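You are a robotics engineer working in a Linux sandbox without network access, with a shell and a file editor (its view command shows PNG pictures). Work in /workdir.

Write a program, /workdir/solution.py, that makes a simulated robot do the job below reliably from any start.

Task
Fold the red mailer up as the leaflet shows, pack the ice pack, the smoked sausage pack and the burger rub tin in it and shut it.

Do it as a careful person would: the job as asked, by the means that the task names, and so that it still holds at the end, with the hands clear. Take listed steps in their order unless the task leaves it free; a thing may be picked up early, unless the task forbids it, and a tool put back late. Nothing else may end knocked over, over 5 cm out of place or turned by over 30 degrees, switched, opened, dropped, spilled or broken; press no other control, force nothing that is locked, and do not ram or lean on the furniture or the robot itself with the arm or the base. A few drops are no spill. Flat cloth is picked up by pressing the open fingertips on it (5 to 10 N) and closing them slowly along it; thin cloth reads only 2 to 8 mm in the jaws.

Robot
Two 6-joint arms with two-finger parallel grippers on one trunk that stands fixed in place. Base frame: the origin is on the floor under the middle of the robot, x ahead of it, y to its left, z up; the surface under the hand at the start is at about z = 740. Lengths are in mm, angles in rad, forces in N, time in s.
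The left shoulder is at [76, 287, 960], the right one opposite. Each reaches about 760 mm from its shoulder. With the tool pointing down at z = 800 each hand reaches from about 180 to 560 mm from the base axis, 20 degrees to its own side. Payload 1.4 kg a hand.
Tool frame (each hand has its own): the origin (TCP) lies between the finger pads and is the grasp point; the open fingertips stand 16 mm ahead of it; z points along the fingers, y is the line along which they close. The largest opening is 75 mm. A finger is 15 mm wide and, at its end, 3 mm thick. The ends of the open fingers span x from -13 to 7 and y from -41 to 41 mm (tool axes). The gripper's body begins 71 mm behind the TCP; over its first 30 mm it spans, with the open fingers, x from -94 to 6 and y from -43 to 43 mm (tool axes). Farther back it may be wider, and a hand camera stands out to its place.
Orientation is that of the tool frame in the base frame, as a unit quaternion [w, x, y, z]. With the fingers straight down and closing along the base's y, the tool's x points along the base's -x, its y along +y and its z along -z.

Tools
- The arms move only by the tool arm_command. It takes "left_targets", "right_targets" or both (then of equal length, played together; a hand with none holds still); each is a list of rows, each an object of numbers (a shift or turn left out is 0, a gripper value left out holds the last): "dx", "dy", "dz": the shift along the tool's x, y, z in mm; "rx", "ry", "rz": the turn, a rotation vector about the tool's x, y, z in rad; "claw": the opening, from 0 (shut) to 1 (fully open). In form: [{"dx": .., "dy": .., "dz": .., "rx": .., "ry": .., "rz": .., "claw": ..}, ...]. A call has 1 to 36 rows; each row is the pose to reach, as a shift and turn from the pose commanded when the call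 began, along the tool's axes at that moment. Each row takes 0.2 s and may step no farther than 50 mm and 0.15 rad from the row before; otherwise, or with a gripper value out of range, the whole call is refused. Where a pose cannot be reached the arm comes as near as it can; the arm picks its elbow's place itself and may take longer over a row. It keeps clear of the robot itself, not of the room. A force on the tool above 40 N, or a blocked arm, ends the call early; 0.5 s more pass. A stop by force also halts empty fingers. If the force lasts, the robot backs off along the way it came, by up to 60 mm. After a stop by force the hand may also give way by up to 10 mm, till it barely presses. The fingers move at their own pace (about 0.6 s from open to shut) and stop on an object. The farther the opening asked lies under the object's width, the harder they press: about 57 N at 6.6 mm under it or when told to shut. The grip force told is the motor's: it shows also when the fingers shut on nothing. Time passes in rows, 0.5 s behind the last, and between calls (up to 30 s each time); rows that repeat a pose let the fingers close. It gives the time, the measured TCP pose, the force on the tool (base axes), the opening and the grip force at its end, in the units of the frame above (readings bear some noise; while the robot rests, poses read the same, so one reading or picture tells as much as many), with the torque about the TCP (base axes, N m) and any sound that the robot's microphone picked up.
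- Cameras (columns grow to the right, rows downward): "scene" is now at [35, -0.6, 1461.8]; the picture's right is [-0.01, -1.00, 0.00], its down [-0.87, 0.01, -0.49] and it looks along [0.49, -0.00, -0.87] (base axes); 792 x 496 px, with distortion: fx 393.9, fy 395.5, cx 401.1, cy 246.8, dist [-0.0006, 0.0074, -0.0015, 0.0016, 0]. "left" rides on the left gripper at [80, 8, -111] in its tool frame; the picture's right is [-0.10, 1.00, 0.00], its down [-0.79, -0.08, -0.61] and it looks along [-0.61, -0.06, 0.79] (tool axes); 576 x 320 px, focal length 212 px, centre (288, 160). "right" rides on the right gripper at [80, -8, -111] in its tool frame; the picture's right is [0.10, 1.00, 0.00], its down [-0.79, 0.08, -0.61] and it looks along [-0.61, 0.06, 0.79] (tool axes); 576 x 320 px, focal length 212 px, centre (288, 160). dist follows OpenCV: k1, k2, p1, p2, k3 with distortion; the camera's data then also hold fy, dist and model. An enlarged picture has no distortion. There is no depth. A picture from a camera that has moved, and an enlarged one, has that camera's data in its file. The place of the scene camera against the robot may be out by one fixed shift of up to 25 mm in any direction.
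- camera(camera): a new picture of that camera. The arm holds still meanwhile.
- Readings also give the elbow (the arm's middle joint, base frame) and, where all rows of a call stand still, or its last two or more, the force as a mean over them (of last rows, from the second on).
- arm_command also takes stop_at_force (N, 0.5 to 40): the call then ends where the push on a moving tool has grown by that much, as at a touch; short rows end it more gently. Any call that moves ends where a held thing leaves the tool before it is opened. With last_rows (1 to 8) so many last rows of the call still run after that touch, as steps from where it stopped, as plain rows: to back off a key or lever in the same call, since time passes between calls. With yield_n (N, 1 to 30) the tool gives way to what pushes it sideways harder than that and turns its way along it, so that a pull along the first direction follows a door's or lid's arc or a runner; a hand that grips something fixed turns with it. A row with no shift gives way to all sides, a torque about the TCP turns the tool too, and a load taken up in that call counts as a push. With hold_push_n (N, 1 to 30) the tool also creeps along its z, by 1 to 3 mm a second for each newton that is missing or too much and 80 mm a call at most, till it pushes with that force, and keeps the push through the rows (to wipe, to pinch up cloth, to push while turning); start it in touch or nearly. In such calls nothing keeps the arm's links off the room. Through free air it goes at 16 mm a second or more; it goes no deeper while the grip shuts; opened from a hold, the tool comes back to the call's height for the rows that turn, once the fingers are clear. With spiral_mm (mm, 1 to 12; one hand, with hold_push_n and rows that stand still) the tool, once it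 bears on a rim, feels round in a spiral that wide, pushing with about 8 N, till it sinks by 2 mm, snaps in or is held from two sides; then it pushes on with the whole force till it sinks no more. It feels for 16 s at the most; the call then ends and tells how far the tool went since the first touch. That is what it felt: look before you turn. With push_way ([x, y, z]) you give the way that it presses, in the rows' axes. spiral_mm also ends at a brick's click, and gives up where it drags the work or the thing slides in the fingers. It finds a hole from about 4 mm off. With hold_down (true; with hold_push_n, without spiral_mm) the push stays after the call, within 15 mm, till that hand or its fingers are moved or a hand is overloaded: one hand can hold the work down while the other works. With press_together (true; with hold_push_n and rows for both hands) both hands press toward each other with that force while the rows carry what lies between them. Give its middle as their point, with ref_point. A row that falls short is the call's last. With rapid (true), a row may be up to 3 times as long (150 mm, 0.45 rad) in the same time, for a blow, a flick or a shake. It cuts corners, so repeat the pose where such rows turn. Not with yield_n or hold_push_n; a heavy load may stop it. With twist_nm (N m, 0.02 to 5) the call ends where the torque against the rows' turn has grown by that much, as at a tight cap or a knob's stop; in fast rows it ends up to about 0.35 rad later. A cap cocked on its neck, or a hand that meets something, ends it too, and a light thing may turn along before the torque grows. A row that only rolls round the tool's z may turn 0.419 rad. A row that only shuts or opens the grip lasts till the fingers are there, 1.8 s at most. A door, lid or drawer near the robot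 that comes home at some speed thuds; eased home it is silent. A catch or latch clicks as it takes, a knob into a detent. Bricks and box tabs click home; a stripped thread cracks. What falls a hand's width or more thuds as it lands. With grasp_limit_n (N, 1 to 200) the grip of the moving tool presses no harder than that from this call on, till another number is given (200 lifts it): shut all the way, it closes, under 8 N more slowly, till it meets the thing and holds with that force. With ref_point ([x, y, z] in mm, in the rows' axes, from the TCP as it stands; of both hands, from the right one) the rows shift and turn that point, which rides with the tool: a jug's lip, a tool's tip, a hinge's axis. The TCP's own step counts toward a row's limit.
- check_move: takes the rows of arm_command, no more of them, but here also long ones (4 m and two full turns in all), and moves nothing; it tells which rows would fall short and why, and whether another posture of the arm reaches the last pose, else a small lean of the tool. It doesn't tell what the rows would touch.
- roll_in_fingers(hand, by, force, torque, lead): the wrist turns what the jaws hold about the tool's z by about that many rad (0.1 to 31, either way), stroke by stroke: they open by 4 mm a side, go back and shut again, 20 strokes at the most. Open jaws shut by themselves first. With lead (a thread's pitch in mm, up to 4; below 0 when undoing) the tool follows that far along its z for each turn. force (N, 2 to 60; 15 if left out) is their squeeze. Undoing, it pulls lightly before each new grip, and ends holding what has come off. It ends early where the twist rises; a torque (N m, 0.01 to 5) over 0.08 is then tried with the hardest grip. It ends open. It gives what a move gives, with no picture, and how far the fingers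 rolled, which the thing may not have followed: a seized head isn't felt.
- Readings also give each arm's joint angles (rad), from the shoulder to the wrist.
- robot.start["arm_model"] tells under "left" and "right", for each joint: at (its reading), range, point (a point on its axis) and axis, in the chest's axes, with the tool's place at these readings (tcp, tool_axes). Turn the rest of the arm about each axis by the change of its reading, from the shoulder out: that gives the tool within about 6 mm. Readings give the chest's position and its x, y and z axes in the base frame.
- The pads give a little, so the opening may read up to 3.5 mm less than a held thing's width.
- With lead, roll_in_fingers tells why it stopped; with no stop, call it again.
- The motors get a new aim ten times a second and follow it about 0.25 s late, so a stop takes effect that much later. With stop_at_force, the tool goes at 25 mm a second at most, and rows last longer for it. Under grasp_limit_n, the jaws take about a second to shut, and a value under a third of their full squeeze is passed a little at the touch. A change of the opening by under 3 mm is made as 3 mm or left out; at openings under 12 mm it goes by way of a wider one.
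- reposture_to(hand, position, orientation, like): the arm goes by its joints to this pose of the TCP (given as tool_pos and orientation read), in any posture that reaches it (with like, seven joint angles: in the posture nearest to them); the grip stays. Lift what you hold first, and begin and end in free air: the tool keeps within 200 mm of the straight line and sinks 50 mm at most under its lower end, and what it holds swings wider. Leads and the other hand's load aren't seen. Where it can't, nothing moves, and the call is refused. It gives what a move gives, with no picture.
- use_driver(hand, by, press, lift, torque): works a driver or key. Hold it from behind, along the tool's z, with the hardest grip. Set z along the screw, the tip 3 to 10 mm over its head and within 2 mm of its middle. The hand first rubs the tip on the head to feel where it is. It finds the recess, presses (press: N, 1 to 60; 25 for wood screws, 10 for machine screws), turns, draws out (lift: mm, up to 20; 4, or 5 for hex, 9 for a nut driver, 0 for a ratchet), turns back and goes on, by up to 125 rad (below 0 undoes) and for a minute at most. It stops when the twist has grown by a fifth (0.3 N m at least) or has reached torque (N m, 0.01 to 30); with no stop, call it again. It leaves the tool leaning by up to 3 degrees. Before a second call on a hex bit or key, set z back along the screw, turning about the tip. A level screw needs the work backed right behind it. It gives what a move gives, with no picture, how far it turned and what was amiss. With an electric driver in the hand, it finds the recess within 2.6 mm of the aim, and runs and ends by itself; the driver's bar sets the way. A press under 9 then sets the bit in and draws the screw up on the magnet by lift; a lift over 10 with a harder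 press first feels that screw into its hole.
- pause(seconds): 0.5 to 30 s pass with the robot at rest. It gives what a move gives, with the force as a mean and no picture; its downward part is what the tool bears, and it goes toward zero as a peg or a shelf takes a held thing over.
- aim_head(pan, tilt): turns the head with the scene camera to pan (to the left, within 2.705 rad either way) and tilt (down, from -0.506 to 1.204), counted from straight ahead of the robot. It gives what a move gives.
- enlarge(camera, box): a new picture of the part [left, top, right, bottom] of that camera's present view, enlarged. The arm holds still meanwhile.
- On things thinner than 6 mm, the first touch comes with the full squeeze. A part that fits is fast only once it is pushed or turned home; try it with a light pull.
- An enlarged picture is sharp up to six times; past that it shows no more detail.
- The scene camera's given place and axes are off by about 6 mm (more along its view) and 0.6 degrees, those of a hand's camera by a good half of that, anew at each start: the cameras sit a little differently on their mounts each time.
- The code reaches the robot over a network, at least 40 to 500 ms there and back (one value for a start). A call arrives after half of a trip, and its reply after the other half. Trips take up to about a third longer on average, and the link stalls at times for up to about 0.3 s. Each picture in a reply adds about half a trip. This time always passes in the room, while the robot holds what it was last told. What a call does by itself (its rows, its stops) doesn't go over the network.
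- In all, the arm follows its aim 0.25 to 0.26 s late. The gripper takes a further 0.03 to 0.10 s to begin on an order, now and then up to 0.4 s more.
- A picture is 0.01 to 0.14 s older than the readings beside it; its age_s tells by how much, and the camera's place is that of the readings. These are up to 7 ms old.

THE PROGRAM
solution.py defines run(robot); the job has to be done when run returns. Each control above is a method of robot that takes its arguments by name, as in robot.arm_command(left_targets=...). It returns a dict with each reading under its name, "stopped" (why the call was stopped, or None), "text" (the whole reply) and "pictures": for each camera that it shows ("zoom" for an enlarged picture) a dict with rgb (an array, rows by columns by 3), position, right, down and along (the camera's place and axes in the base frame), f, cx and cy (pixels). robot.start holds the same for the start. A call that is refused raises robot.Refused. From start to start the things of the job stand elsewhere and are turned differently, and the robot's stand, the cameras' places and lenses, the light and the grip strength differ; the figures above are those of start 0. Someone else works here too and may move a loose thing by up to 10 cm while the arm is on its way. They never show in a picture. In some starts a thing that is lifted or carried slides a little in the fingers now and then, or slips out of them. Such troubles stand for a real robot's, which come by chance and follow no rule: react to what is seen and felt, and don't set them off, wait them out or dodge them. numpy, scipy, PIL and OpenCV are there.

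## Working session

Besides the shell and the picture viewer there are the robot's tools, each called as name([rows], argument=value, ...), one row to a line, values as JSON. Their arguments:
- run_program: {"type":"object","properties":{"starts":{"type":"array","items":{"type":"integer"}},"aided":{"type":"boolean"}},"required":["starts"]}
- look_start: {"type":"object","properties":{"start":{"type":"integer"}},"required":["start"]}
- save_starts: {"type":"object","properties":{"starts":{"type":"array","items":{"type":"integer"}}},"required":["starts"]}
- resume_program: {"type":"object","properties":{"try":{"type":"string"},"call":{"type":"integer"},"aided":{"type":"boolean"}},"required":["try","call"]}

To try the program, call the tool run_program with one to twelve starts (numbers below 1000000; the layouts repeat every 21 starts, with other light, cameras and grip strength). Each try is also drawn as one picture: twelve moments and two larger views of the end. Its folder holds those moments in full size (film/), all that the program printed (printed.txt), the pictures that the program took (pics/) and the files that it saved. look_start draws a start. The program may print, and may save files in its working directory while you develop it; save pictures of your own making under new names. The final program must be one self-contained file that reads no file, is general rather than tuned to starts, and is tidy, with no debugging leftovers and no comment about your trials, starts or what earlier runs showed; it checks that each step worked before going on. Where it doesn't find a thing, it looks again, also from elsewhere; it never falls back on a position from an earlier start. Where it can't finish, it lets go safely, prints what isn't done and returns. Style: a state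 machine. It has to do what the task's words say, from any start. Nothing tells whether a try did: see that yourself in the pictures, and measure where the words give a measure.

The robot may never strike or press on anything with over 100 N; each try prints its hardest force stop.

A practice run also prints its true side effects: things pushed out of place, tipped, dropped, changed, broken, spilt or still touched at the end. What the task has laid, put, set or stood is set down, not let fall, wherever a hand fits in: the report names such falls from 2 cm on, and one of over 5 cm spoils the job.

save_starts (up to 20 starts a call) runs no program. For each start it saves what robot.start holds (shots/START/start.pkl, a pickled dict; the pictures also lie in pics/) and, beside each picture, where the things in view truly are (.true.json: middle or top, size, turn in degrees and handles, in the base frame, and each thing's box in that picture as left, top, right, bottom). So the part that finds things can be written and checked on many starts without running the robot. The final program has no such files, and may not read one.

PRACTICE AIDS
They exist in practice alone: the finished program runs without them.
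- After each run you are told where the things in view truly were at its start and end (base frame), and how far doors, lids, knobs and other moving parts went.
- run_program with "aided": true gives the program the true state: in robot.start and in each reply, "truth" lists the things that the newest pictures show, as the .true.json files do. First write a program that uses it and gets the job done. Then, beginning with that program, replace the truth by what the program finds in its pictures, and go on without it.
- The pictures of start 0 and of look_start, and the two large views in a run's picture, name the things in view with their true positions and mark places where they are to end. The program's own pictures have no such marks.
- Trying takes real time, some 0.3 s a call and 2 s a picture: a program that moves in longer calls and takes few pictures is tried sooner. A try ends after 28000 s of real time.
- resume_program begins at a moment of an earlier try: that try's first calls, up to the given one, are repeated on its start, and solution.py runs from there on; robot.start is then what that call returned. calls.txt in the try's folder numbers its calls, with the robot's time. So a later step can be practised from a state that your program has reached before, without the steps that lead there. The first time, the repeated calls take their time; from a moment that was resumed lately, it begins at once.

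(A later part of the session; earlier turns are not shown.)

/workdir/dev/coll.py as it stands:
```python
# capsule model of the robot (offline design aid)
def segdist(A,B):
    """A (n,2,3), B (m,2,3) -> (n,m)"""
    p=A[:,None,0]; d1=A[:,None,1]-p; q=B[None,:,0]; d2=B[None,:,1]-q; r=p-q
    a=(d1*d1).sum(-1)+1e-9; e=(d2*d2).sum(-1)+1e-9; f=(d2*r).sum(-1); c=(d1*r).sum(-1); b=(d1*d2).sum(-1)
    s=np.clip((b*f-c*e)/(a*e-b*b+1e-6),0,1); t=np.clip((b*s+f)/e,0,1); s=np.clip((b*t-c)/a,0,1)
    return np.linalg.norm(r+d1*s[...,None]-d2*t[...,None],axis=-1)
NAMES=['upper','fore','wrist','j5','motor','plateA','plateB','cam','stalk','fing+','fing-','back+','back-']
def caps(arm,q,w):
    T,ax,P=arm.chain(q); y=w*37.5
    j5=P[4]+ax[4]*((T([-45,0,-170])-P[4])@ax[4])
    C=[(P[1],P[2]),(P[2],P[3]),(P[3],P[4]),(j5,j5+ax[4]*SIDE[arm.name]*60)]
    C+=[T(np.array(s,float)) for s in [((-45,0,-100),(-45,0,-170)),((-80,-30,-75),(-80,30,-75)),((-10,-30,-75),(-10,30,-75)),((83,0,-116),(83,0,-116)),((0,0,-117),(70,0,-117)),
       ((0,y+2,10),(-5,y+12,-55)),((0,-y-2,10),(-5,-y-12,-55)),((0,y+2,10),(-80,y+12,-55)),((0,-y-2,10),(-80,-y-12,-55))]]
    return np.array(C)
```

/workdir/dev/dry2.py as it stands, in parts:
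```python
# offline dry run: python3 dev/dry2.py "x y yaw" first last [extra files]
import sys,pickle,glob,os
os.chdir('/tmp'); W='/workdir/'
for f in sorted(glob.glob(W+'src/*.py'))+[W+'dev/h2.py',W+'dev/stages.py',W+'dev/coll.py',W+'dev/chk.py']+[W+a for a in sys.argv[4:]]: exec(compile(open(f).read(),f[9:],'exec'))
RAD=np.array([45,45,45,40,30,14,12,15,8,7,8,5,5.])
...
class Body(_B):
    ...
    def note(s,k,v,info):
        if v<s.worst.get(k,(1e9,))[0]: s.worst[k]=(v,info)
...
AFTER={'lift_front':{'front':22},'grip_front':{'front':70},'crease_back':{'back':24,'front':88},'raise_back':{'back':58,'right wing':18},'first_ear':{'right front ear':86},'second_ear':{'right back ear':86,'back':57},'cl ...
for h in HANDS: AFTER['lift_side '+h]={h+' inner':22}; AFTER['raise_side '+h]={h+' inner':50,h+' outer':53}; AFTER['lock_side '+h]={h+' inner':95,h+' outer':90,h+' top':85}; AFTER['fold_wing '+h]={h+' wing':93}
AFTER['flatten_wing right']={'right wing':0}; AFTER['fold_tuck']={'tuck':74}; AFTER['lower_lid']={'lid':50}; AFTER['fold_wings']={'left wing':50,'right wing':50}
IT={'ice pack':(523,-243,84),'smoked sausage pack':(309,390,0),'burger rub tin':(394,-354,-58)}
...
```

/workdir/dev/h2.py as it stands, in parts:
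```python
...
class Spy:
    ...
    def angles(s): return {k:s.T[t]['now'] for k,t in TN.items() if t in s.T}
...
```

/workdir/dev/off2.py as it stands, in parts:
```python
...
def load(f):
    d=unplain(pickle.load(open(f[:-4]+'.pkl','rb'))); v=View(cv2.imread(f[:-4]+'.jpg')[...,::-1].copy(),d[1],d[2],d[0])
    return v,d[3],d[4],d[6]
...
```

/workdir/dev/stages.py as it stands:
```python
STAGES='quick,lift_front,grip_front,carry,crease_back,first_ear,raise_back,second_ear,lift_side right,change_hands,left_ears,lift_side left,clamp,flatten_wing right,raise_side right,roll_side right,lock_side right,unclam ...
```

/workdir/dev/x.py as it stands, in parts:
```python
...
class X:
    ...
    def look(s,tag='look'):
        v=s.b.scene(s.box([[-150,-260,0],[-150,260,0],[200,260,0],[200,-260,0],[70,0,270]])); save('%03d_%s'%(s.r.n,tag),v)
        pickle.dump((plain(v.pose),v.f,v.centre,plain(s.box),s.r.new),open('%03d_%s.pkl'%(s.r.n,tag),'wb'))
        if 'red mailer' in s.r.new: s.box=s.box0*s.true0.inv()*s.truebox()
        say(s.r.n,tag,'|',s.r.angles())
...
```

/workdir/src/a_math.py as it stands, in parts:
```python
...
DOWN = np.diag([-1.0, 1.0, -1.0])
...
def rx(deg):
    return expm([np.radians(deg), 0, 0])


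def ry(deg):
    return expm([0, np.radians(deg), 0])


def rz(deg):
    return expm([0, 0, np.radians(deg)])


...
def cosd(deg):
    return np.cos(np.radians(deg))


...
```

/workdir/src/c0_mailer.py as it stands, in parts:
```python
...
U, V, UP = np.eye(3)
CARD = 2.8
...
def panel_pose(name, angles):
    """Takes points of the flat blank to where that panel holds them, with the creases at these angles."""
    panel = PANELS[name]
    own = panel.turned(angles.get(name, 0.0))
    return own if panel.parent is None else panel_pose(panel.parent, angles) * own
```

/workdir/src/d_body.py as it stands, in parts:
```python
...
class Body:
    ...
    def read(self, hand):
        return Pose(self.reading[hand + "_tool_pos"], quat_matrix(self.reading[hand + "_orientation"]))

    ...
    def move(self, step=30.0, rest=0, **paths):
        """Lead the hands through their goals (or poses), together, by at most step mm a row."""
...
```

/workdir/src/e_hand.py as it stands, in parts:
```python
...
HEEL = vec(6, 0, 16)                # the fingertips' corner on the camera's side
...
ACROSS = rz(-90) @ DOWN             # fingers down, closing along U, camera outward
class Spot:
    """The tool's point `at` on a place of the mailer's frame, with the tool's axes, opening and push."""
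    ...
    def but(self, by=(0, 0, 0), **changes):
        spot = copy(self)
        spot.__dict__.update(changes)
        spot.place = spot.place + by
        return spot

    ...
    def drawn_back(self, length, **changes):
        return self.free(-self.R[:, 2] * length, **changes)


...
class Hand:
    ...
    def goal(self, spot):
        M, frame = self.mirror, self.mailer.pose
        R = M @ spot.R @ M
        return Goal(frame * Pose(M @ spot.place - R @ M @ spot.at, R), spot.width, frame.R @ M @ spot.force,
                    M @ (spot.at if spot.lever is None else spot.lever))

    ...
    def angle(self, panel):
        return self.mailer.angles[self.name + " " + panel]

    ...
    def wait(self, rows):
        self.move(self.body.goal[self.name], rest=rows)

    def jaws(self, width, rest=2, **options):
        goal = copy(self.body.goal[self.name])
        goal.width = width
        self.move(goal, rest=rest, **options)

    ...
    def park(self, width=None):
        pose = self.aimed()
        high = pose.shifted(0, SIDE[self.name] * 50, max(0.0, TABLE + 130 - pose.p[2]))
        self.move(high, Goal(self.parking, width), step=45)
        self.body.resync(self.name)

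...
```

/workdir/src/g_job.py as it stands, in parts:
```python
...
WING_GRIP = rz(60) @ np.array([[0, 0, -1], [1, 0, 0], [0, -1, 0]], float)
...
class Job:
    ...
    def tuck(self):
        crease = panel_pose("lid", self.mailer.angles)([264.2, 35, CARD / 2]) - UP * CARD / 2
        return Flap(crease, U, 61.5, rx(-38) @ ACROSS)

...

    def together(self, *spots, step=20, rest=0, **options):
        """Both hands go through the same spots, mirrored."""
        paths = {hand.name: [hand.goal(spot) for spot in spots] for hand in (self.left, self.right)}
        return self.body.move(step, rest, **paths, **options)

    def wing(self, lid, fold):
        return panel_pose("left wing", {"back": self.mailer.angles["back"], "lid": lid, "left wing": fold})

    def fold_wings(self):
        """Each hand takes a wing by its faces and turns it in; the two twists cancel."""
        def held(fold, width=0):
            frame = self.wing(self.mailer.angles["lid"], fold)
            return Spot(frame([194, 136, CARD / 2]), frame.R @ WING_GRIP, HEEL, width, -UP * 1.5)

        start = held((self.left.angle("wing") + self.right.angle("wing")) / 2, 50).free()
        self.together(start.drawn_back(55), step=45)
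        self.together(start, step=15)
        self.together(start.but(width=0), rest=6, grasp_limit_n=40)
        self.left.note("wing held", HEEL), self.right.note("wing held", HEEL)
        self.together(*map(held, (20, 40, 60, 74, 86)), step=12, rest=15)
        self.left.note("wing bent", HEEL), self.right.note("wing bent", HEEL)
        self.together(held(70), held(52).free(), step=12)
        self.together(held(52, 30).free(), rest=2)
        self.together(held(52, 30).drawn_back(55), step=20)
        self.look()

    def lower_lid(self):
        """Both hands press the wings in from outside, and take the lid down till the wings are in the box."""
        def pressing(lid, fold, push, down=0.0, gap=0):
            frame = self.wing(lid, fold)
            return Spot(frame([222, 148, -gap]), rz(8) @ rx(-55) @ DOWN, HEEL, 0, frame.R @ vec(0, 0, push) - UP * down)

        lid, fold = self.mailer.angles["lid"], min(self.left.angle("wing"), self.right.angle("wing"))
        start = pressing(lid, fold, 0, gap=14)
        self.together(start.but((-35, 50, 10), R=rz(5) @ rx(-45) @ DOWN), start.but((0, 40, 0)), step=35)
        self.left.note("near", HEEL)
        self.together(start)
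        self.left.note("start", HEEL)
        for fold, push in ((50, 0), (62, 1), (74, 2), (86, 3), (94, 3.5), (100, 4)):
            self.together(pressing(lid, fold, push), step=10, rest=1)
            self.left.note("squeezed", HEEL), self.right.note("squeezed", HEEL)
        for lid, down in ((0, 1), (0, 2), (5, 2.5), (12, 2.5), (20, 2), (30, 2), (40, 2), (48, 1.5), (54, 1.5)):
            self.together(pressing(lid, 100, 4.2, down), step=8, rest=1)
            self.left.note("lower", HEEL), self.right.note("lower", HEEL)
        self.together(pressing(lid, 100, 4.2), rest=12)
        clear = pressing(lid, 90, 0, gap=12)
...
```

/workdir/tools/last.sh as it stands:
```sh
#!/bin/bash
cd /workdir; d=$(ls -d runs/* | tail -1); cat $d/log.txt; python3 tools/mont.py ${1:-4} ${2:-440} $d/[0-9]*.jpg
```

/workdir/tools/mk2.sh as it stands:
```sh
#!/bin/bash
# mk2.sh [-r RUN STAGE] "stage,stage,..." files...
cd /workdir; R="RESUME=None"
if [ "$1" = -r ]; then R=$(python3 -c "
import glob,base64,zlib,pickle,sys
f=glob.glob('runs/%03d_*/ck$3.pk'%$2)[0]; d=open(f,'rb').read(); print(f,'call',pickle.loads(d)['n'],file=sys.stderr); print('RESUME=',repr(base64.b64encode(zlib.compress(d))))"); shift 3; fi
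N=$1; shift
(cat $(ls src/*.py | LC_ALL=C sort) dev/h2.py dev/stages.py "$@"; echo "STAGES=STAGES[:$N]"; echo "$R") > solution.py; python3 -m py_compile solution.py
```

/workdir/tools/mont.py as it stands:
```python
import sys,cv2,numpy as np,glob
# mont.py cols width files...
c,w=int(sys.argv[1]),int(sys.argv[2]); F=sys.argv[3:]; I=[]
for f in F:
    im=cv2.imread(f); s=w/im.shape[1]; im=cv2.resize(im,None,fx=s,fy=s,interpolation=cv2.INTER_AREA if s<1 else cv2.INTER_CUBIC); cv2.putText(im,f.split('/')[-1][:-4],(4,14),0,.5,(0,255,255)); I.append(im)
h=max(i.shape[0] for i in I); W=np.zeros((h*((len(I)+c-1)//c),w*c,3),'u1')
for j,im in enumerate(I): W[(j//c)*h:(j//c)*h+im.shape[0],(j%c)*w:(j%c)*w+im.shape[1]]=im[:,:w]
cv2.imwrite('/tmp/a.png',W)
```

```bash
cd /workdir
python3 - <<'E'
s=open('src/g_job.py').read()
a=s.index('    def together(self');
s=s[:a]+'''    def wing(self, lid, fold):
        return panel_pose("left wing", {"back": self.mailer.angles["back"], "lid": lid, "left wing": fold})

    def turn_wing(self, hand):
        """Take a wing by its faces and turn it in."""
        def held(fold, width=0):
            frame = self.wing(self.mailer.angles["lid"], fold)
            return Spot(frame([194, 136, CARD / 2]), frame.R @ WING_GRIP, HEEL, width)

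        start = held(hand.angle("wing"), 50)
        hand.move(start.drawn_back(55), step=45)
        hand.move(start, step=15)
        hand.jaws(0, 6, grasp_limit_n=40)
        hand.note("wing held", HEEL)
        hand.move(*map(held, (20, 40, 60, 74, 86)), step=12, rest=12)
        hand.note("wing bent", HEEL)
        hand.move(held(70), held(50), step=12)
        hand.jaws(30)
        hand.move(held(50, 30).drawn_back(50), step=20)
        self.look()

    def press_wing(self, hand):
        """Push a wing round till it lies on the lid, so that it stays in."""
        def pressing(fold, push, gap=0):
            frame = self.wing(self.mailer.angles["lid"] + np.interp(fold, (50, 70, 90, 130), (0, 3, 0, -5)), fold)
            return Spot(frame([196, 146, -gap]), rz(np.interp(fold, (50, 170), (12, 62))) @ rx(-60) @ DOWN, HEEL, 0,
                        frame.R @ UP * push)

        start = pressing(hand.angle("wing"), 0, 14)
        hand.move(start.but((-35, 50, 10), R=rz(5) @ rx(-45) @ DOWN), start.but(V * 40), start, step=35)
        for leg in (((50, 0), (68, 1.5), (86, 3)), ((105, 3.3), (125, 3.3)), ((145, 3.5), (160, 3.8)), ((172, 4.4),)):
            hand.move(*[pressing(*at) for at in leg], step=10, rest=1)
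            hand.note("wing", HEEL)
        hand.wait(15)
        hand.note("wing", HEEL)
        clear = pressing(85, 0, 10)
        hand.move(pressing(140, 2), pressing(105, 0), clear, clear.but((-10, 90, 30)), step=20)
        self.look()

    def on_corner(self, lid, push, gap=0):
        """The straight edges of the open fingers lying across the lid's top, sloping so as to press it forward and down."""
        corner = panel_pose("lid", {"back": self.mailer.angles["back"], "lid": lid})([265.6, 35, 0])
        R = ry(-60) @ DOWN
        return Spot(corner - R[:, 0] * gap, R, HEEL - UP * 28, 50, R[:, 0] * push)

    def lower_lid(self):
        hand, lid = self.right, self.mailer.angles["lid"]
        hand.move(self.on_corner(lid, 0, 25).but((-20, 130, 0)), self.on_corner(lid, 0, 25), step=40)
        for lid, push in ((0, 0), (5, 1.5), (13, 2.7), (20, 2.5), (28, 2.2), (36, 2.1), (44, 2), (52, 2)):
            hand.move(self.on_corner(lid, push), step=8, rest=1)
            hand.note("lower", HEEL - UP * 28)
        self.look()

    def shut(self):
        pusher, guide, back = self.right, self.left, self.mailer.angles["back"]

        def on_tuck(lid, fold, push, gap=0, r=40):
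            frame = panel_pose("tuck", {"back": back, "lid": lid, "tuck": fold})
            return Spot(frame([264.2 + r, 55, -gap]), rz(45) @ rx(-58) @ DOWN, HEEL, 0, frame.R @ UP * push)

        start = on_tuck(52, self.mailer.angles["tuck"], 0, 15)
        guide.move(start.but((-10, 120, 30)), start, step=35)
        for lid, fold, push, press in ((52, 100, 1.5, 2), (54, 113, 2.8, 2), (59, 114, 2.8, 2.2), (63, 114, 2.8, 2.4), (67, 113, 2.8, 2.4), (70, 112, 2.8, 2.4)):
            self.body.move(6, 1, **{pusher.name: pusher.goal(self.on_corner(lid, press)), guide.name: guide.goal(on_tuck(lid, fold, push))})
            guide.note("guide", HEEL), pusher.note("corner", HEEL - UP * 28)
        away = on_tuck(70, 95, 0, 0, 34)
        guide.move(away, away.but((-20, 0, 10)), step=8)
        guide.note("away", HEEL)
        guide.move(away.but((-25, 150, 60)), step=30)
        pusher.move(self.on_corner(76, 3), step=6, rest=2)
        pusher.note("corner", HEEL - UP * 28)
        self.look()

    def press_home(self):
        pusher, guide, back = self.left, self.right, self.mailer.angles["back"]

        def on_lid(lid, force, gap=0):
            frame = panel_pose("lid", {"back": back, "lid": lid})
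            return Spot(frame([240, 45, -gap]), rx(-40) @ DOWN, HEEL, 0, force * frame.R @ UP)

        pusher.move(on_lid(76, 0, 40), on_lid(76, 0), on_lid(76, 3), step=20)
        guide.move(self.on_corner(76, 0, 40), self.on_corner(76, 0, 40).but((20, 120, 30)), step=20)
        for lid, force in ((170, 3), (176, 3), (180, 5), (181, 10), (182, 18), (182, 26)):
            pusher.move(on_lid(lid - back, force), step=6, rest=2)
            pusher.note("lid", HEEL)
        pusher.wait(20)
        pusher.move(on_lid(180 - back, 0), on_lid(180 - back, 0, 25), step=8, rest=3)
        pusher.note("off")
        pusher.move(on_lid(180 - back, 0, 70), step=15)
        pusher.park()
        guide.park()
        self.look()
        self.robot.pause(seconds=20)
        self.look()
'''
open('src/g_job.py','w').write(s)
s=open('dev/stages.py').read()
s=s.replace('release left,fold_wings,lower_lid,shut','turn_wing right,press_wing right,release left,hold_front right,turn_wing left,press_wing left,release right,lower_lid,shut,press_home')
open('dev/stages.py','w').write(s)
s=open('dev/dry2.py').read()
s=s.replace("AFTER['fold_wing '+h]={h+' wing':93}","AFTER['turn_wing '+h]={h+' wing':47}; AFTER['press_wing '+h]={h+' wing':98}").replace("AFTER['lower_lid']={'lid':50}","AFTER['lower_lid']={'lid':50}; AFTER['shut']={'lid':76,'tuck':100}")
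open('dev/dry2.py','w').write(s)
E
WATCH=tuck,front python3 dev/dry2.py "383 13 8,375 0 0" 23 35
```

```text
box 383 13 8
   l holds joint=9(l4) front=-15(lfin+)!!
23 hold_front left 28
   r tuck held joint=7(r4) tuck=-11(rfin-)!!
   r tuck bent tuck=3(rtip-)
   look joint=8(r4)
24 fold_tuck 108
   r wing held joint=8(r4)
   r wing bent tuck=-1(rfin+)!!
   look tuck=1(rfin+)
25 turn_wing right 63
   r wing tuck=0(rplate)!!
   r wing tuck=-12(rplate)!!
   r wing tuck=-12(rplate)!!
   look tuck=2(rplate)
26 press_wing right 63
   end joint=8(l4) front=-15(lfin+)!!
27 release left 26
   r holds joint=11(r6) front=-15(rfin+)!!
28 hold_front right 32
   l wing held joint=9(l4)
   l wing bent tuck=-1(lfin-)!!
   look joint=17(l3) tuck=1(lfin-)
29 turn_wing left 62
   l wing tuck=0(lplate)!!
   l wing tuck=-12(lplate)!!
   l wing tuck=-12(lplate)!!
   look tuck=2(lplate)
30 press_wing left 63
   end joint=8(r4) front=-15(rfin+)!!
31 release right 27
   r lower joint=11(r4) tuck=0(rfin+)!!
   r lower tuck=-26(rfin+)!!
   r lower tuck=-30(rfin+)!!
   r lower tuck=-30(rfin+)!!
   r lower tuck=-29(rfin+)!!
   r lower tuck=-15(rfin+)!!
   r lower tuck=3(rfin+)
32 lower_lid 46
   l guide joint=1(l3)!! tuck=-26(lfin-)!!
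   l guide joint=8(l3) tuck=-22(lfin-)!!
   l guide joint=8(l3) tuck=-21(rfin+)!!
   l guide joint=8(l3) tuck=-30(rfin+)!!
   l guide joint=7(l3) body=18(rcam) tuck=-30(rfin+)!!
   l guide joint=7(l3) body=16(rcam) tuck=-30(rfin+)!! front=7(lfin+)
   l away joint=2(l3)!! body=9(lcam)!! front=8(ltip+) tuck=1(lfin-)
   r corner joint=-5(l3)!! body=9(rcam)!! tuck=-30(rfin+)!!
33 shut 45
   l lid joint=3(l3)!! body=20(rcam)
   look joint=8(l4)
34 press_home 106
box 375 0 0
   l holds joint=9(l4) front=-15(lfin+)!!
23 hold_front left 29
   r tuck held joint=8(r4) tuck=-11(rfin-)!!
   r tuck bent tuck=3(rtip-)
   r tuck open joint=17(r3)
   look joint=7(r3)
24 fold_tuck 106
   r wing held joint=8(r4)
   r wing bent tuck=-1(rfin+)!!
   look tuck=1(rfin+)
25 turn_wing right 63
   r wing tuck=0(rplate)!!
   r wing tuck=-12(rplate)!!
   r wing tuck=-12(rplate)!!
   look tuck=2(rplate)
26 press_wing right 63
   end joint=8(l4) front=-15(lfin+)!!
27 release left 26
   r holds front=-15(rfin+)!!
28 hold_front right 32
   l wing held joint=8(l4)
   l wing bent tuck=-1(lfin-)!!
   look tuck=1(lfin-)
29 turn_wing left 63
   l wing tuck=0(lplate)!!
   l wing tuck=-12(lplate)!!
   l wing tuck=-12(lplate)!!
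   look tuck=2(lplate)
30 press_wing left 63
   end joint=8(r4) front=-15(rfin+)!!
31 release right 26
   r lower joint=12(r4) tuck=0(rfin+)!!
   r lower tuck=-26(rfin+)!!
   r lower tuck=-30(rfin+)!!
   r lower tuck=-30(rfin+)!!
   r lower tuck=-29(rfin+)!!
   r lower tuck=-15(rfin+)!!
   r lower tuck=3(rfin+)
32 lower_lid 45
   l guide joint=6(l3) tuck=-26(lfin-)!!
   l guide joint=11(l3) body=20(rcam) tuck=-22(lfin-)!!
   l guide joint=11(l3) body=13(rcam) tuck=-21(rfin+)!!
   l guide joint=11(l3) body=8(rcam)!! tuck=-30(rfin+)!!
   l guide joint=11(l3) body=4(rcam)!! tuck=-30(rfin+)!!
   l guide joint=10(l3) body=1(rcam)!! tuck=-30(rfin+)!! front=7(lfin+)
   l away joint=4(l3)!! body=10(lcam) front=8(ltip+) tuck=1(lfin-)
   r corner joint=0(l3)!! body=-4(rcam)!! tuck=-30(rfin+)!!
33 shut 45
   l lid joint=11(l3) body=5(rcam)!!
   look joint=7(l4)
34 press_home 107
```

```bash
cd /workdir; python3 - <<'E'
s=open('src/g_job.py').read()
s=s.replace("frame([196, 146, -gap]), rz(np.interp(fold, (50, 170), (12, 62))) @ rx(-60) @ DOWN","frame([181, 141, -gap]), rz(np.interp(fold, (50, 170), (12, 58))) @ rx(-62) @ DOWN")
s=s.replace("((50, 0), (68, 1.5), (86, 3)), ((105, 3.3), (125, 3.3)), ((145, 3.5), (160, 3.8)), ((172, 4.4),)","((50, 0), (68, 1.6), (86, 3.2)), ((105, 3.6), (125, 3.6)), ((145, 3.8), (160, 4.2)), ((172, 5),)")
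a=s.index('    def on_corner(self');
s=s[:a]+'''    def on_lid(self, lid, torque, gap=0):
        """The open fingers on the lid. While it is steep, their sloping edges press its top both forward and down."""
        frame = panel_pose("lid", {"back": self.mailer.angles["back"], "lid": lid})
        slope = lid + self.mailer.angles["back"] - 90
        lean = np.interp(slope, (25, 40, 65), (50, 40, 22))
        R = ry(-lean) @ DOWN
        if slope < lean:
            return Spot(frame([265.6, 35, 0]) - R[:, 0] * gap, R, HEEL - UP * 28, 50, R[:, 0] * torque / 130 / cosd(lean - slope))
        return Spot(frame([237.6, 35, -gap]), R, HEEL, 50, frame.R @ UP * torque / 103)

    def lower_lid(self):
        hand = self.right
        start = self.on_lid(self.mailer.angles["lid"], 0, 25)
        hand.move(start.but((0, 130, 0)), start, step=40)
        for lid, torque in ((0, 0), (6, 130), (13, 240), (20, 240), (28, 240), (36, 240), (44, 240), (52, 240)):
            spot = self.on_lid(lid, torque)
            hand.move(spot, step=8, rest=1)
            hand.note("lower", spot.at)
        self.look()

    def shut(self):
        pusher, guide, back = self.right, self.left, self.mailer.angles["back"]

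        def on_tuck(lid, fold, r, torque, gap=0):
            frame = panel_pose("tuck", {"back": back, "lid": lid, "tuck": fold})
            return Spot(frame([264.2 + r, 55, -3 - gap]), rz(22) @ rx(-50) @ ACROSS, HEEL, 0, frame.R @ UP * torque / r)

        start = on_tuck(52, self.mailer.angles["tuck"], 46, 0, 15)
        guide.move(start.but((-10, 120, 30)), start, step=35)
        for lid, fold, r, torque in ((52, 100, 46, 60), (53, 115, 46, 115), (58, 117, 44, 120), (63, 117, 40, 120), (67, 116, 34, 120), (71, 114, 28, 110)):
            self.body.move(6, 1, **{pusher.name: pusher.goal(self.on_lid(lid, 240)), guide.name: guide.goal(on_tuck(lid, fold, r, torque))})
            guide.note("guide", HEEL), pusher.note("lid", HEEL)
        away = on_tuck(71, 90, 26, 0)
        guide.move(away, away.but((-15, 0, 5)), step=8)
        guide.note("away", HEEL)
        guide.move(away.but((-20, 150, 60)), step=30)
        self.look()

    def press_home(self):
        pusher, guide, back = self.right, self.left, self.mailer.angles["back"]
        for lid, torque in ((166, 300), (172, 300), (177, 300), (180, 500), (181, 1000), (182, 1800), (182, 2600)):
            pusher.move(self.on_lid(lid - back, torque), step=6, rest=2)
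            pusher.note("lid", HEEL)
        pusher.wait(20)
        pusher.move(self.on_lid(180 - back, 0), self.on_lid(180 - back, 0, 25), step=8, rest=3)
        pusher.note("off")
        pusher.move(self.on_lid(180 - back, 0, 70), step=15)
        pusher.park()
        guide.park()
        self.look()
        self.robot.pause(seconds=20)
        self.look()
'''
open('src/g_job.py','w').write(s)
E
WATCH=tuck python3 dev/dry2.py "383 13 8,375 0 0" 25 35 | grep -v 'tuck=-[123][0-9](.fin.)!!$'
```

```text
box 383 13 8
   r wing held joint=8(r4)
   r wing bent tuck=-1(rfin+)!!
   look tuck=1(rfin+)
25 turn_wing right 63
26 press_wing right 62
   end joint=8(l4)
27 release left 36
   r holds joint=11(r6)
28 hold_front right 32
   l wing held joint=9(l4)
   l wing bent tuck=-1(lfin-)!!
   look joint=17(l3) tuck=1(lfin-)
29 turn_wing left 62
30 press_wing left 62
   end joint=8(r4)
31 release right 27
   r lower joint=11(r4) tuck=0(rfin+)!!
   r lower tuck=-7(rfin+)!!
32 lower_lid 44
   look joint=16(l3) tuck=-6(lfin+)!!
33 shut 51
   r lid tuck=10(rfin+)
   r lid tuck=8(rfin+)
   r lid tuck=7(rfin+)
   r lid tuck=7(rfin+)
   r lid body=19(rcam) tuck=7(rfin+)
   r off body=19(rcam) tuck=7(rfin+)
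   look joint=8(l4)
34 press_home 87
box 375 0 0
   r wing held joint=8(r4)
   r wing bent tuck=-1(rfin+)!!
   look tuck=1(rfin+)
25 turn_wing right 63
26 press_wing right 62
   end joint=8(l4)
27 release left 36
28 hold_front right 32
   l wing held joint=8(l4)
   l wing bent tuck=-1(lfin-)!!
   look tuck=1(lfin-)
29 turn_wing left 63
30 press_wing left 62
   end joint=8(r4)
31 release right 26
   r lower joint=12(r4) tuck=0(rfin+)!!
   r lower tuck=-7(rfin+)!!
32 lower_lid 43
   look tuck=-6(lfin+)!!
33 shut 51
   r lid tuck=10(rfin+)
   r lid tuck=8(rfin+)
   r lid tuck=7(rfin+)
   r lid body=17(rcam) tuck=7(rfin+)
   r lid body=6(rcam)!! tuck=7(rfin+)
   r off body=6(rcam)!! tuck=7(rfin+)
   look joint=8(l4)
34 press_home 87
```

```bash
cd /workdir; sed -i 's/lean = np.interp(slope, (25, 40, 65), (50, 40, 22))/lean = np.interp(slope, (25, 40, 65, 85), (50, 40, 22, 6))/' src/g_job.py; WATCH=tuck python3 dev/dry2.py "375 0 0" 34 35;  tools/mk2.sh -r 51 25 35
```

```text
box 375 0 0
   r lid joint=8(r4)
   look joint=7(l4)
34 press_home 156runs/051_start5/ck25.pk call 584
```

resume_program(try="runs/051_start5", call=584, aided=true)

```text
start 5: the program ran to its end; ended at 955 s after 153 calls; force stops 0; side effects: none; picture: runs/056_start5/film.png
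truly, at the start (base frame, mm): red mailer middle [392.0, 21.0, 741.0], turned -81.0 degrees; ice pack middle [523.0, -243.0, 749.0], turned 84.0 degrees; red mailer inside top [396.0, 22.0, 743.0], turned -81.0 degrees; smoked sausage pack middle [309.0, 390.0, 749.0], turned 0.0 degrees; burger rub tin middle [394.0, -354.0, 749.0], turned -58.0 degrees; red mailer right front ear middle [317.0, -128.0, 741.0], turned to -0.0 degrees (shut 90.0, open 0.0); red mailer right wall top middle [422.0, -156.0, 741.0], turned to 0.0 degrees (shut 90.0, open 0.0); red mailer right inner wall middle [428.0, -192.0, 741.0], turned to 0.0 degrees (shut 90.0, open 0.0); red mailer right outer wall middle [416.0, -119.0, 741.0], turned to 0.0 degrees (shut 90.0, open 0.0); red mailer left front ear middle [272.0, 138.0, 741.0], turned to -0.0 degrees (shut 90.0, open 0.0); red mailer left outer wall middle [369.0, 162.0, 741.0], turned to 0.0 degrees (shut 90.0, open 0.0); red mailer left wall top middle [363.0, 199.0, 741.0], turned to 0.0 degrees (shut 90.0, open 0.0); red mailer right back ear middle [513.0, -96.0, 741.0], turned to 0.0 degrees (shut 90.0, open 0.0); red mailer front wall middle [293.0, 5.0, 741.0], turned to 0.0 degrees (shut 90.0, open 0.0); red mailer left inner wall middle [357.0, 235.0, 741.0], turned to 0.0 degrees (shut 90.0, open 0.0); red mailer left back ear middle [468.0, 171.0, 741.0], turned to 0.0 degrees (shut 90.0, open 0.0)
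truly, at the end (base frame, mm): red mailer right wall top middle [390.0, -96.0, 810.0], turned to 79.0 degrees (shut 90.0, open 0.0); red mailer right front ear middle [353.0, -99.0, 775.0], turned to 89.6 degrees (shut 90.0, open 0.0); red mailer left wall top middle [376.0, 113.0, 810.0], turned to 79.1 degrees (shut 90.0, open 0.0); red mailer right outer wall middle [390.0, -100.0, 776.0], turned to 89.7 degrees (shut 90.0, open 0.0); red mailer left front ear middle [339.0, 111.0, 775.0], turned to 89.6 degrees (shut 90.0, open 0.0)
truly, parts that move: red mailer right front ear turns from 90 (shut) to 0 (open) degrees: -0 at the start, -0 to 89.6 on the way, 89.6 at the end; red mailer right wall top turns from 90 (shut) to 0 (open) degrees: 0 at the start, 0 to 79.2 on the way, 79 at the end; red mailer right inner wall turns from 90 (shut) to 0 (open) degrees: 0 at the start, 0 to 100.3 on the way, 100.3 at the end; red mailer right outer wall turns from 90 (shut) to 0 (open) degrees: 0 at the start, 0 to 89.7 on the way, 89.7 at the end; red mailer left front ear turns from 90 (shut) to 0 (open) degrees: -0 at the start, -0 to 89.6 on the way, 89.6 at the end; red mailer left outer wall turns from 90 (shut) to 0 (open) degrees: 0 at the start, 0 to 89.7 on the way, 89.7 at the end; red mailer left wall top turns from 90 (shut) to 0 (open) degrees: 0 at the start, 0 to 79.3 on the way, 79.1 at the end; red mailer right back ear turns from 90 (shut) to 0 (open) degrees: 0 at the start, 0 to 0 on the way, 0 at the end
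```

```bash
cd /workdir; tools/last.sh 4 400 | sed 's/ ice@.*//; s/ smo@.*//; s/ bur@.*//'
```

```text
590 r wing held at 69,137,128 err -2,1,-0 F 2,1,2 w2/34 | lid=-2
592 r wing bent at 28,101,131 err -2,1,1 F -4,2,2 w2/34 | back=87 lid=1 Rwing=84
599 look back=89 Rwing=46
== turn_wing ck 26 call 599 t 758.1
603 r wing at 22,99,117 err -3,-3,1 F 0,2,-2 w0/43 | Rwing=86
605 r wing at 38,73,122 err 2,-1,3 F 0,1,-0 w0/43 | lid=-2 Rwing=127
607 r wing at 65,59,129 err 9,2,11 F -3,2,1 w0/43 | back=86 lid=-8 Rwing=160
609 r wing at 75,60,127 err 10,5,11 F -3,0,2 w0/43 | Rwing=172
611 r wing at 75,60,127 err 10,5,11 F -3,2,2 w0/43 | 
614 look back=89 lid=-1 Rwing=101
== press_wing ck 27 call 614 t 779.6
== release ck 28 call 624 t 791.8
632 r holds at -68,46,51 err -2,1,-2 F -1,-1,15 w3/56 | 
== hold_front ck 29 call 632 t 803.2
638 l wing held at 70,138,129 err 0,2,0 F 0,0,2 w2/35 | 
640 l wing bent at 31,101,131 err -1,0,1 F -1,2,1 w2/34 | Lwing=85
647 look Lwing=47
== turn_wing ck 30 call 647 t 825.6
651 l wing at 23,100,117 err -2,-2,-0 F 1,2,-1 w0/18 | Lwing=86
653 l wing at 39,72,123 err 3,-1,4 F -2,1,1 w0/18 | Lwing=129
655 l wing at 65,61,124 err 8,4,6 F -1,1,4 w0/18 | back=86 lid=-7 Lwing=160
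657 l wing at 76,59,126 err 11,4,10 F -2,2,1 w0/18 | lid=-10 Lwing=172
659 l wing at 76,58,126 err 11,4,10 F -3,2,1 w0/18 | 
662 look back=89 lid=-1 Lwing=101
== press_wing ck 31 call 662 t 847.4
== release ck 32 call 672 t 859.5
676 r lower at 73,35,199 err 2,0,-2 F 1,-1,-0 w50/0 | 
678 r lower at 58,35,198 err 1,0,-2 F 3,-2,2 w50/0 | lid=4
680 r lower at 41,35,196 err -1,-0,-2 F 2,-1,2 w50/0 | back=91 lid=10
682 r lower at 29,35,193 err 3,-0,-0 F 3,-2,2 w50/0 | lid=15
684 r lower at 11,35,187 err 2,-0,0 F 3,-1,2 w50/0 | lid=24
686 r lower at -6,35,179 err 1,0,2 F 1,1,2 w50/0 | lid=31
688 r lower at -3,35,147 err -2,-0,2 F 0,0,2 w50/1 | lid=39 @379,8,741,7 t0
690 r lower at -12,33,137 err -1,-2,2 F -0,1,1 w50/0 | lid=47
691 look 
== lower_lid ck 33 call 691 t 879.3
695 l guide at -64,57,108 err -1,2,-0 F -2,-1,1 w0/18 | lid=51 tuck=96
695 r lid at -17,35,133 err -1,0,1 F 1,-0,1 w50/0 | 
697 l guide at -51,57,102 err 2,2,1 F -3,2,1 w0/18 | tuck=114
697 r lid at -18,35,132 err -1,0,1 F -0,0,1 w50/0 | 
699 l guide at -50,56,95 err 3,1,2 F -2,-1,0 w0/17 | lid=56 @381,9,741,6 t0
699 r lid at -21,33,127 err 1,-2,3 F -1,1,1 w50/0 | 
701 l guide at -50,56,89 err 5,1,3 F -1,1,1 w0/18 | lid=59
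701 r lid at -23,32,121 err 3,-3,5 F -1,1,2 w50/0 | 
703 l guide at -50,56,86 err 6,1,2 F -3,-0,1 w0/17 | lid=62 @383,9,741,5 t0
703 r lid at -23,30,116 err 6,-5,7 F 0,-0,3 w50/0 | 
705 l guide at -50,57,85 err 9,2,4 F -2,2,-1 w0/18 | lid=65
705 r lid at -23,30,110 err 9,-5,7 F -1,1,3 w50/0 | 
707 l away at -83,55,91 err 2,0,-0 F 3,-0,-2 w0/18 | tuck=104
710 look 
== shut ck 34 call 710 t 900.8
712 r lid at -33,33,94 err 1,-2,-2 F -1,1,1 w50/0 | lid=76 tuck=101
714 r lid at -35,33,84 err 1,-2,-1 F -1,-0,2 w50/0 | lid=81 tuck=98
716 r lid at -36,33,76 err 2,-2,-1 F -2,-0,2 w50/0 | lid=86 tuck=94
718 r lid at -36,33,68 err 2,-2,-3 F 1,0,3 w50/0 | lid=90 tuck=89
720 r lid at -36,34,67 err 2,-1,-3 F 1,-0,9 w50/0 | 
722 r lid at -36,34,66 err 2,-1,-2 F -1,1,15 w50/0 | 
724 r lid at -36,34,65 err 1,-1,-3 F -0,-0,23 w50/0 | 
728 r off at -33,36,93 err -2,1,-4 F 1,-0,-1 w50/0 | 
735 look 
737 look 
== press_home ck 35 call 737 t 954.7
```

View /tmp/a.png

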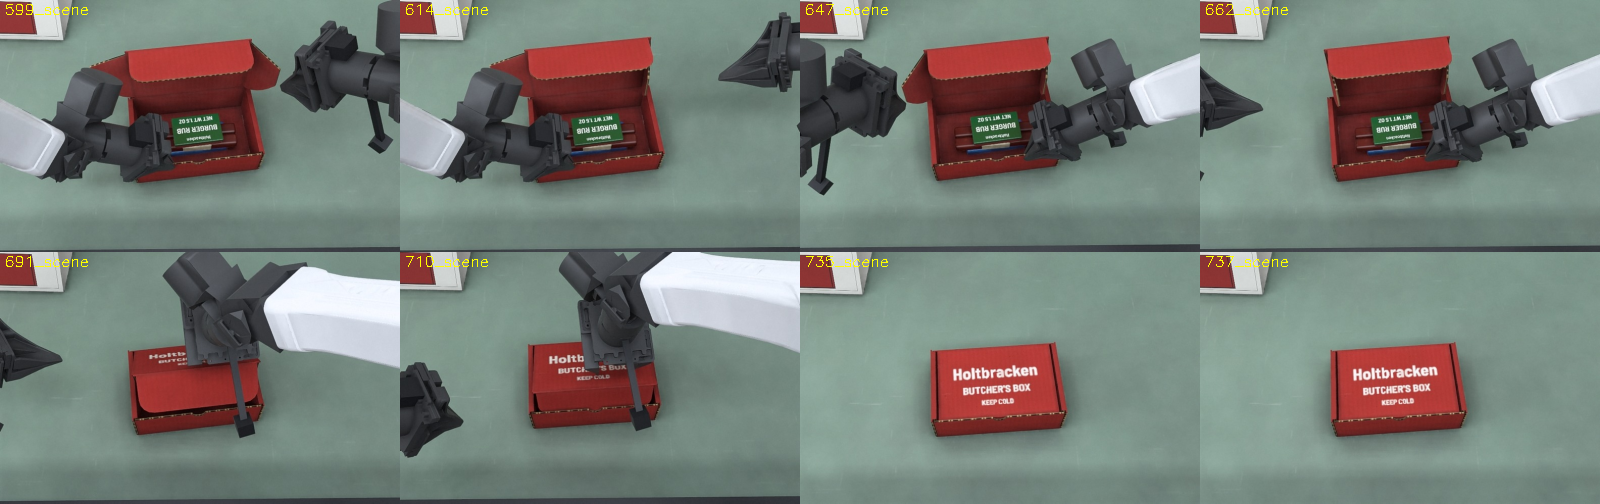

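```bash
cd /workdir; cat runs/056_start5/printed.txt | tail -5; ls runs/056_start5 | head -40; grep -n -i "heard\|click" runs/056_start5/calls.txt | tail -3; python3 - <<'E'
import pickle
d=pickle.load(open('/workdir/runs/056_start5/ck35.pk','rb'))
for k,t in d['T'].items(): print(k,t.get('now'),t['centre'])
E
```

```text
599_scene.jpg
599_scene.pkl
614_scene.jpg
614_scene.pkl
647_scene.jpg
647_scene.pkl
662_scene.jpg
662_scene.pkl
691_scene.jpg
691_scene.pkl
710_scene.jpg
710_scene.pkl
735_scene.jpg
735_scene.pkl
737_scene.jpg
737_scene.pkl
calls.txt
ck26.pk
ck27.pk
ck28.pk
ck29.pk
ck30.pk
ck31.pk
ck32.pk
ck33.pk
ck34.pk
ck35.pk
film
film.png
log.txt
pics
printed.txt
solution.py
red mailer None [383.0, 9.0, 741.0]
ice pack None [383.0, 6.0, 752.0]Traceback (most recent call last):
  File "<stdin>", line 3, in <module>
KeyError: 'centre'
```

```bash
cd /workdir; cp src/g_job.py dev/g_job_run56.bak; python3 - <<'E'
import pickle
d=pickle.load(open('/workdir/runs/056_start5/ck35.pk','rb'))
for k,t in d['T'].items(): print(k,t.get('now'),t.get('centre',t.get('middle')))
print(d['T']['lid'])
E
cat runs/056_start5/printed.txt | tail; tail -30 runs/056_start5/calls.txt | cut -c1-200 | head -12
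```

```text
red mailer None [383.0, 9.0, 741.0]
ice pack None [383.0, 6.0, 752.0]
inside None None
smoked sausage pack None [377.0, 4.0, 770.0]
burger rub tin None [381.0, 3.0, 788.0]
right front ear 89.6 [353.0, -99.0, 775.0]
right wall top 79.0 [390.0, -96.0, 810.0]
right inner wall 100.3 [390.0, -93.0, 777.0]
right outer wall 89.7 [390.0, -100.0, 776.0]
left front ear 89.6 [339.0, 111.0, 775.0]
left outer wall 89.7 [376.0, 117.0, 776.0]
left wall top 79.1 [376.0, 113.0, 810.0]
right back ear 89.6 [426.0, -93.0, 775.0]
front wall 89.2 [316.0, 4.0, 775.0]
left inner wall 100.2 [376.0, 110.0, 777.0]
left back ear 89.6 [406.0, 117.0, 774.0]
back wall 91.1 [449.0, 13.0, 776.0]
lid 90.9 [383.0, 9.0, 807.0]
right lid wing 100.9 [389.0, -83.0, 782.0]
tuck flap 88.7 [319.0, 4.0, 774.0]
left lid wing 100.9 [377.0, 100.0, 782.0]
leaflet None [725.0, 487.0, 873.0]
{'name': 'red mailer lid', 'centre': [383.0, 9.0, 807.0], 'moves': 'turns', 'axis': [0.07, -1.0, 0.0], 'pivot': [448.0, 13.0, 809.0], 'now': 90.9, 'shut_open': [90.0, 0.0]}
708 898.7 s check_move
709 900.8 s arm_command
710 901.1 s enlarge
711 901.7 s check_move
712 903.3 s arm_command
713 903.7 s check_move
714 905.3 s arm_command
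715 905.7 s check_move
716 907.3 s arm_command
717 907.7 s check_move
718 909.2 s arm_command
719 909.5 s check_move
```

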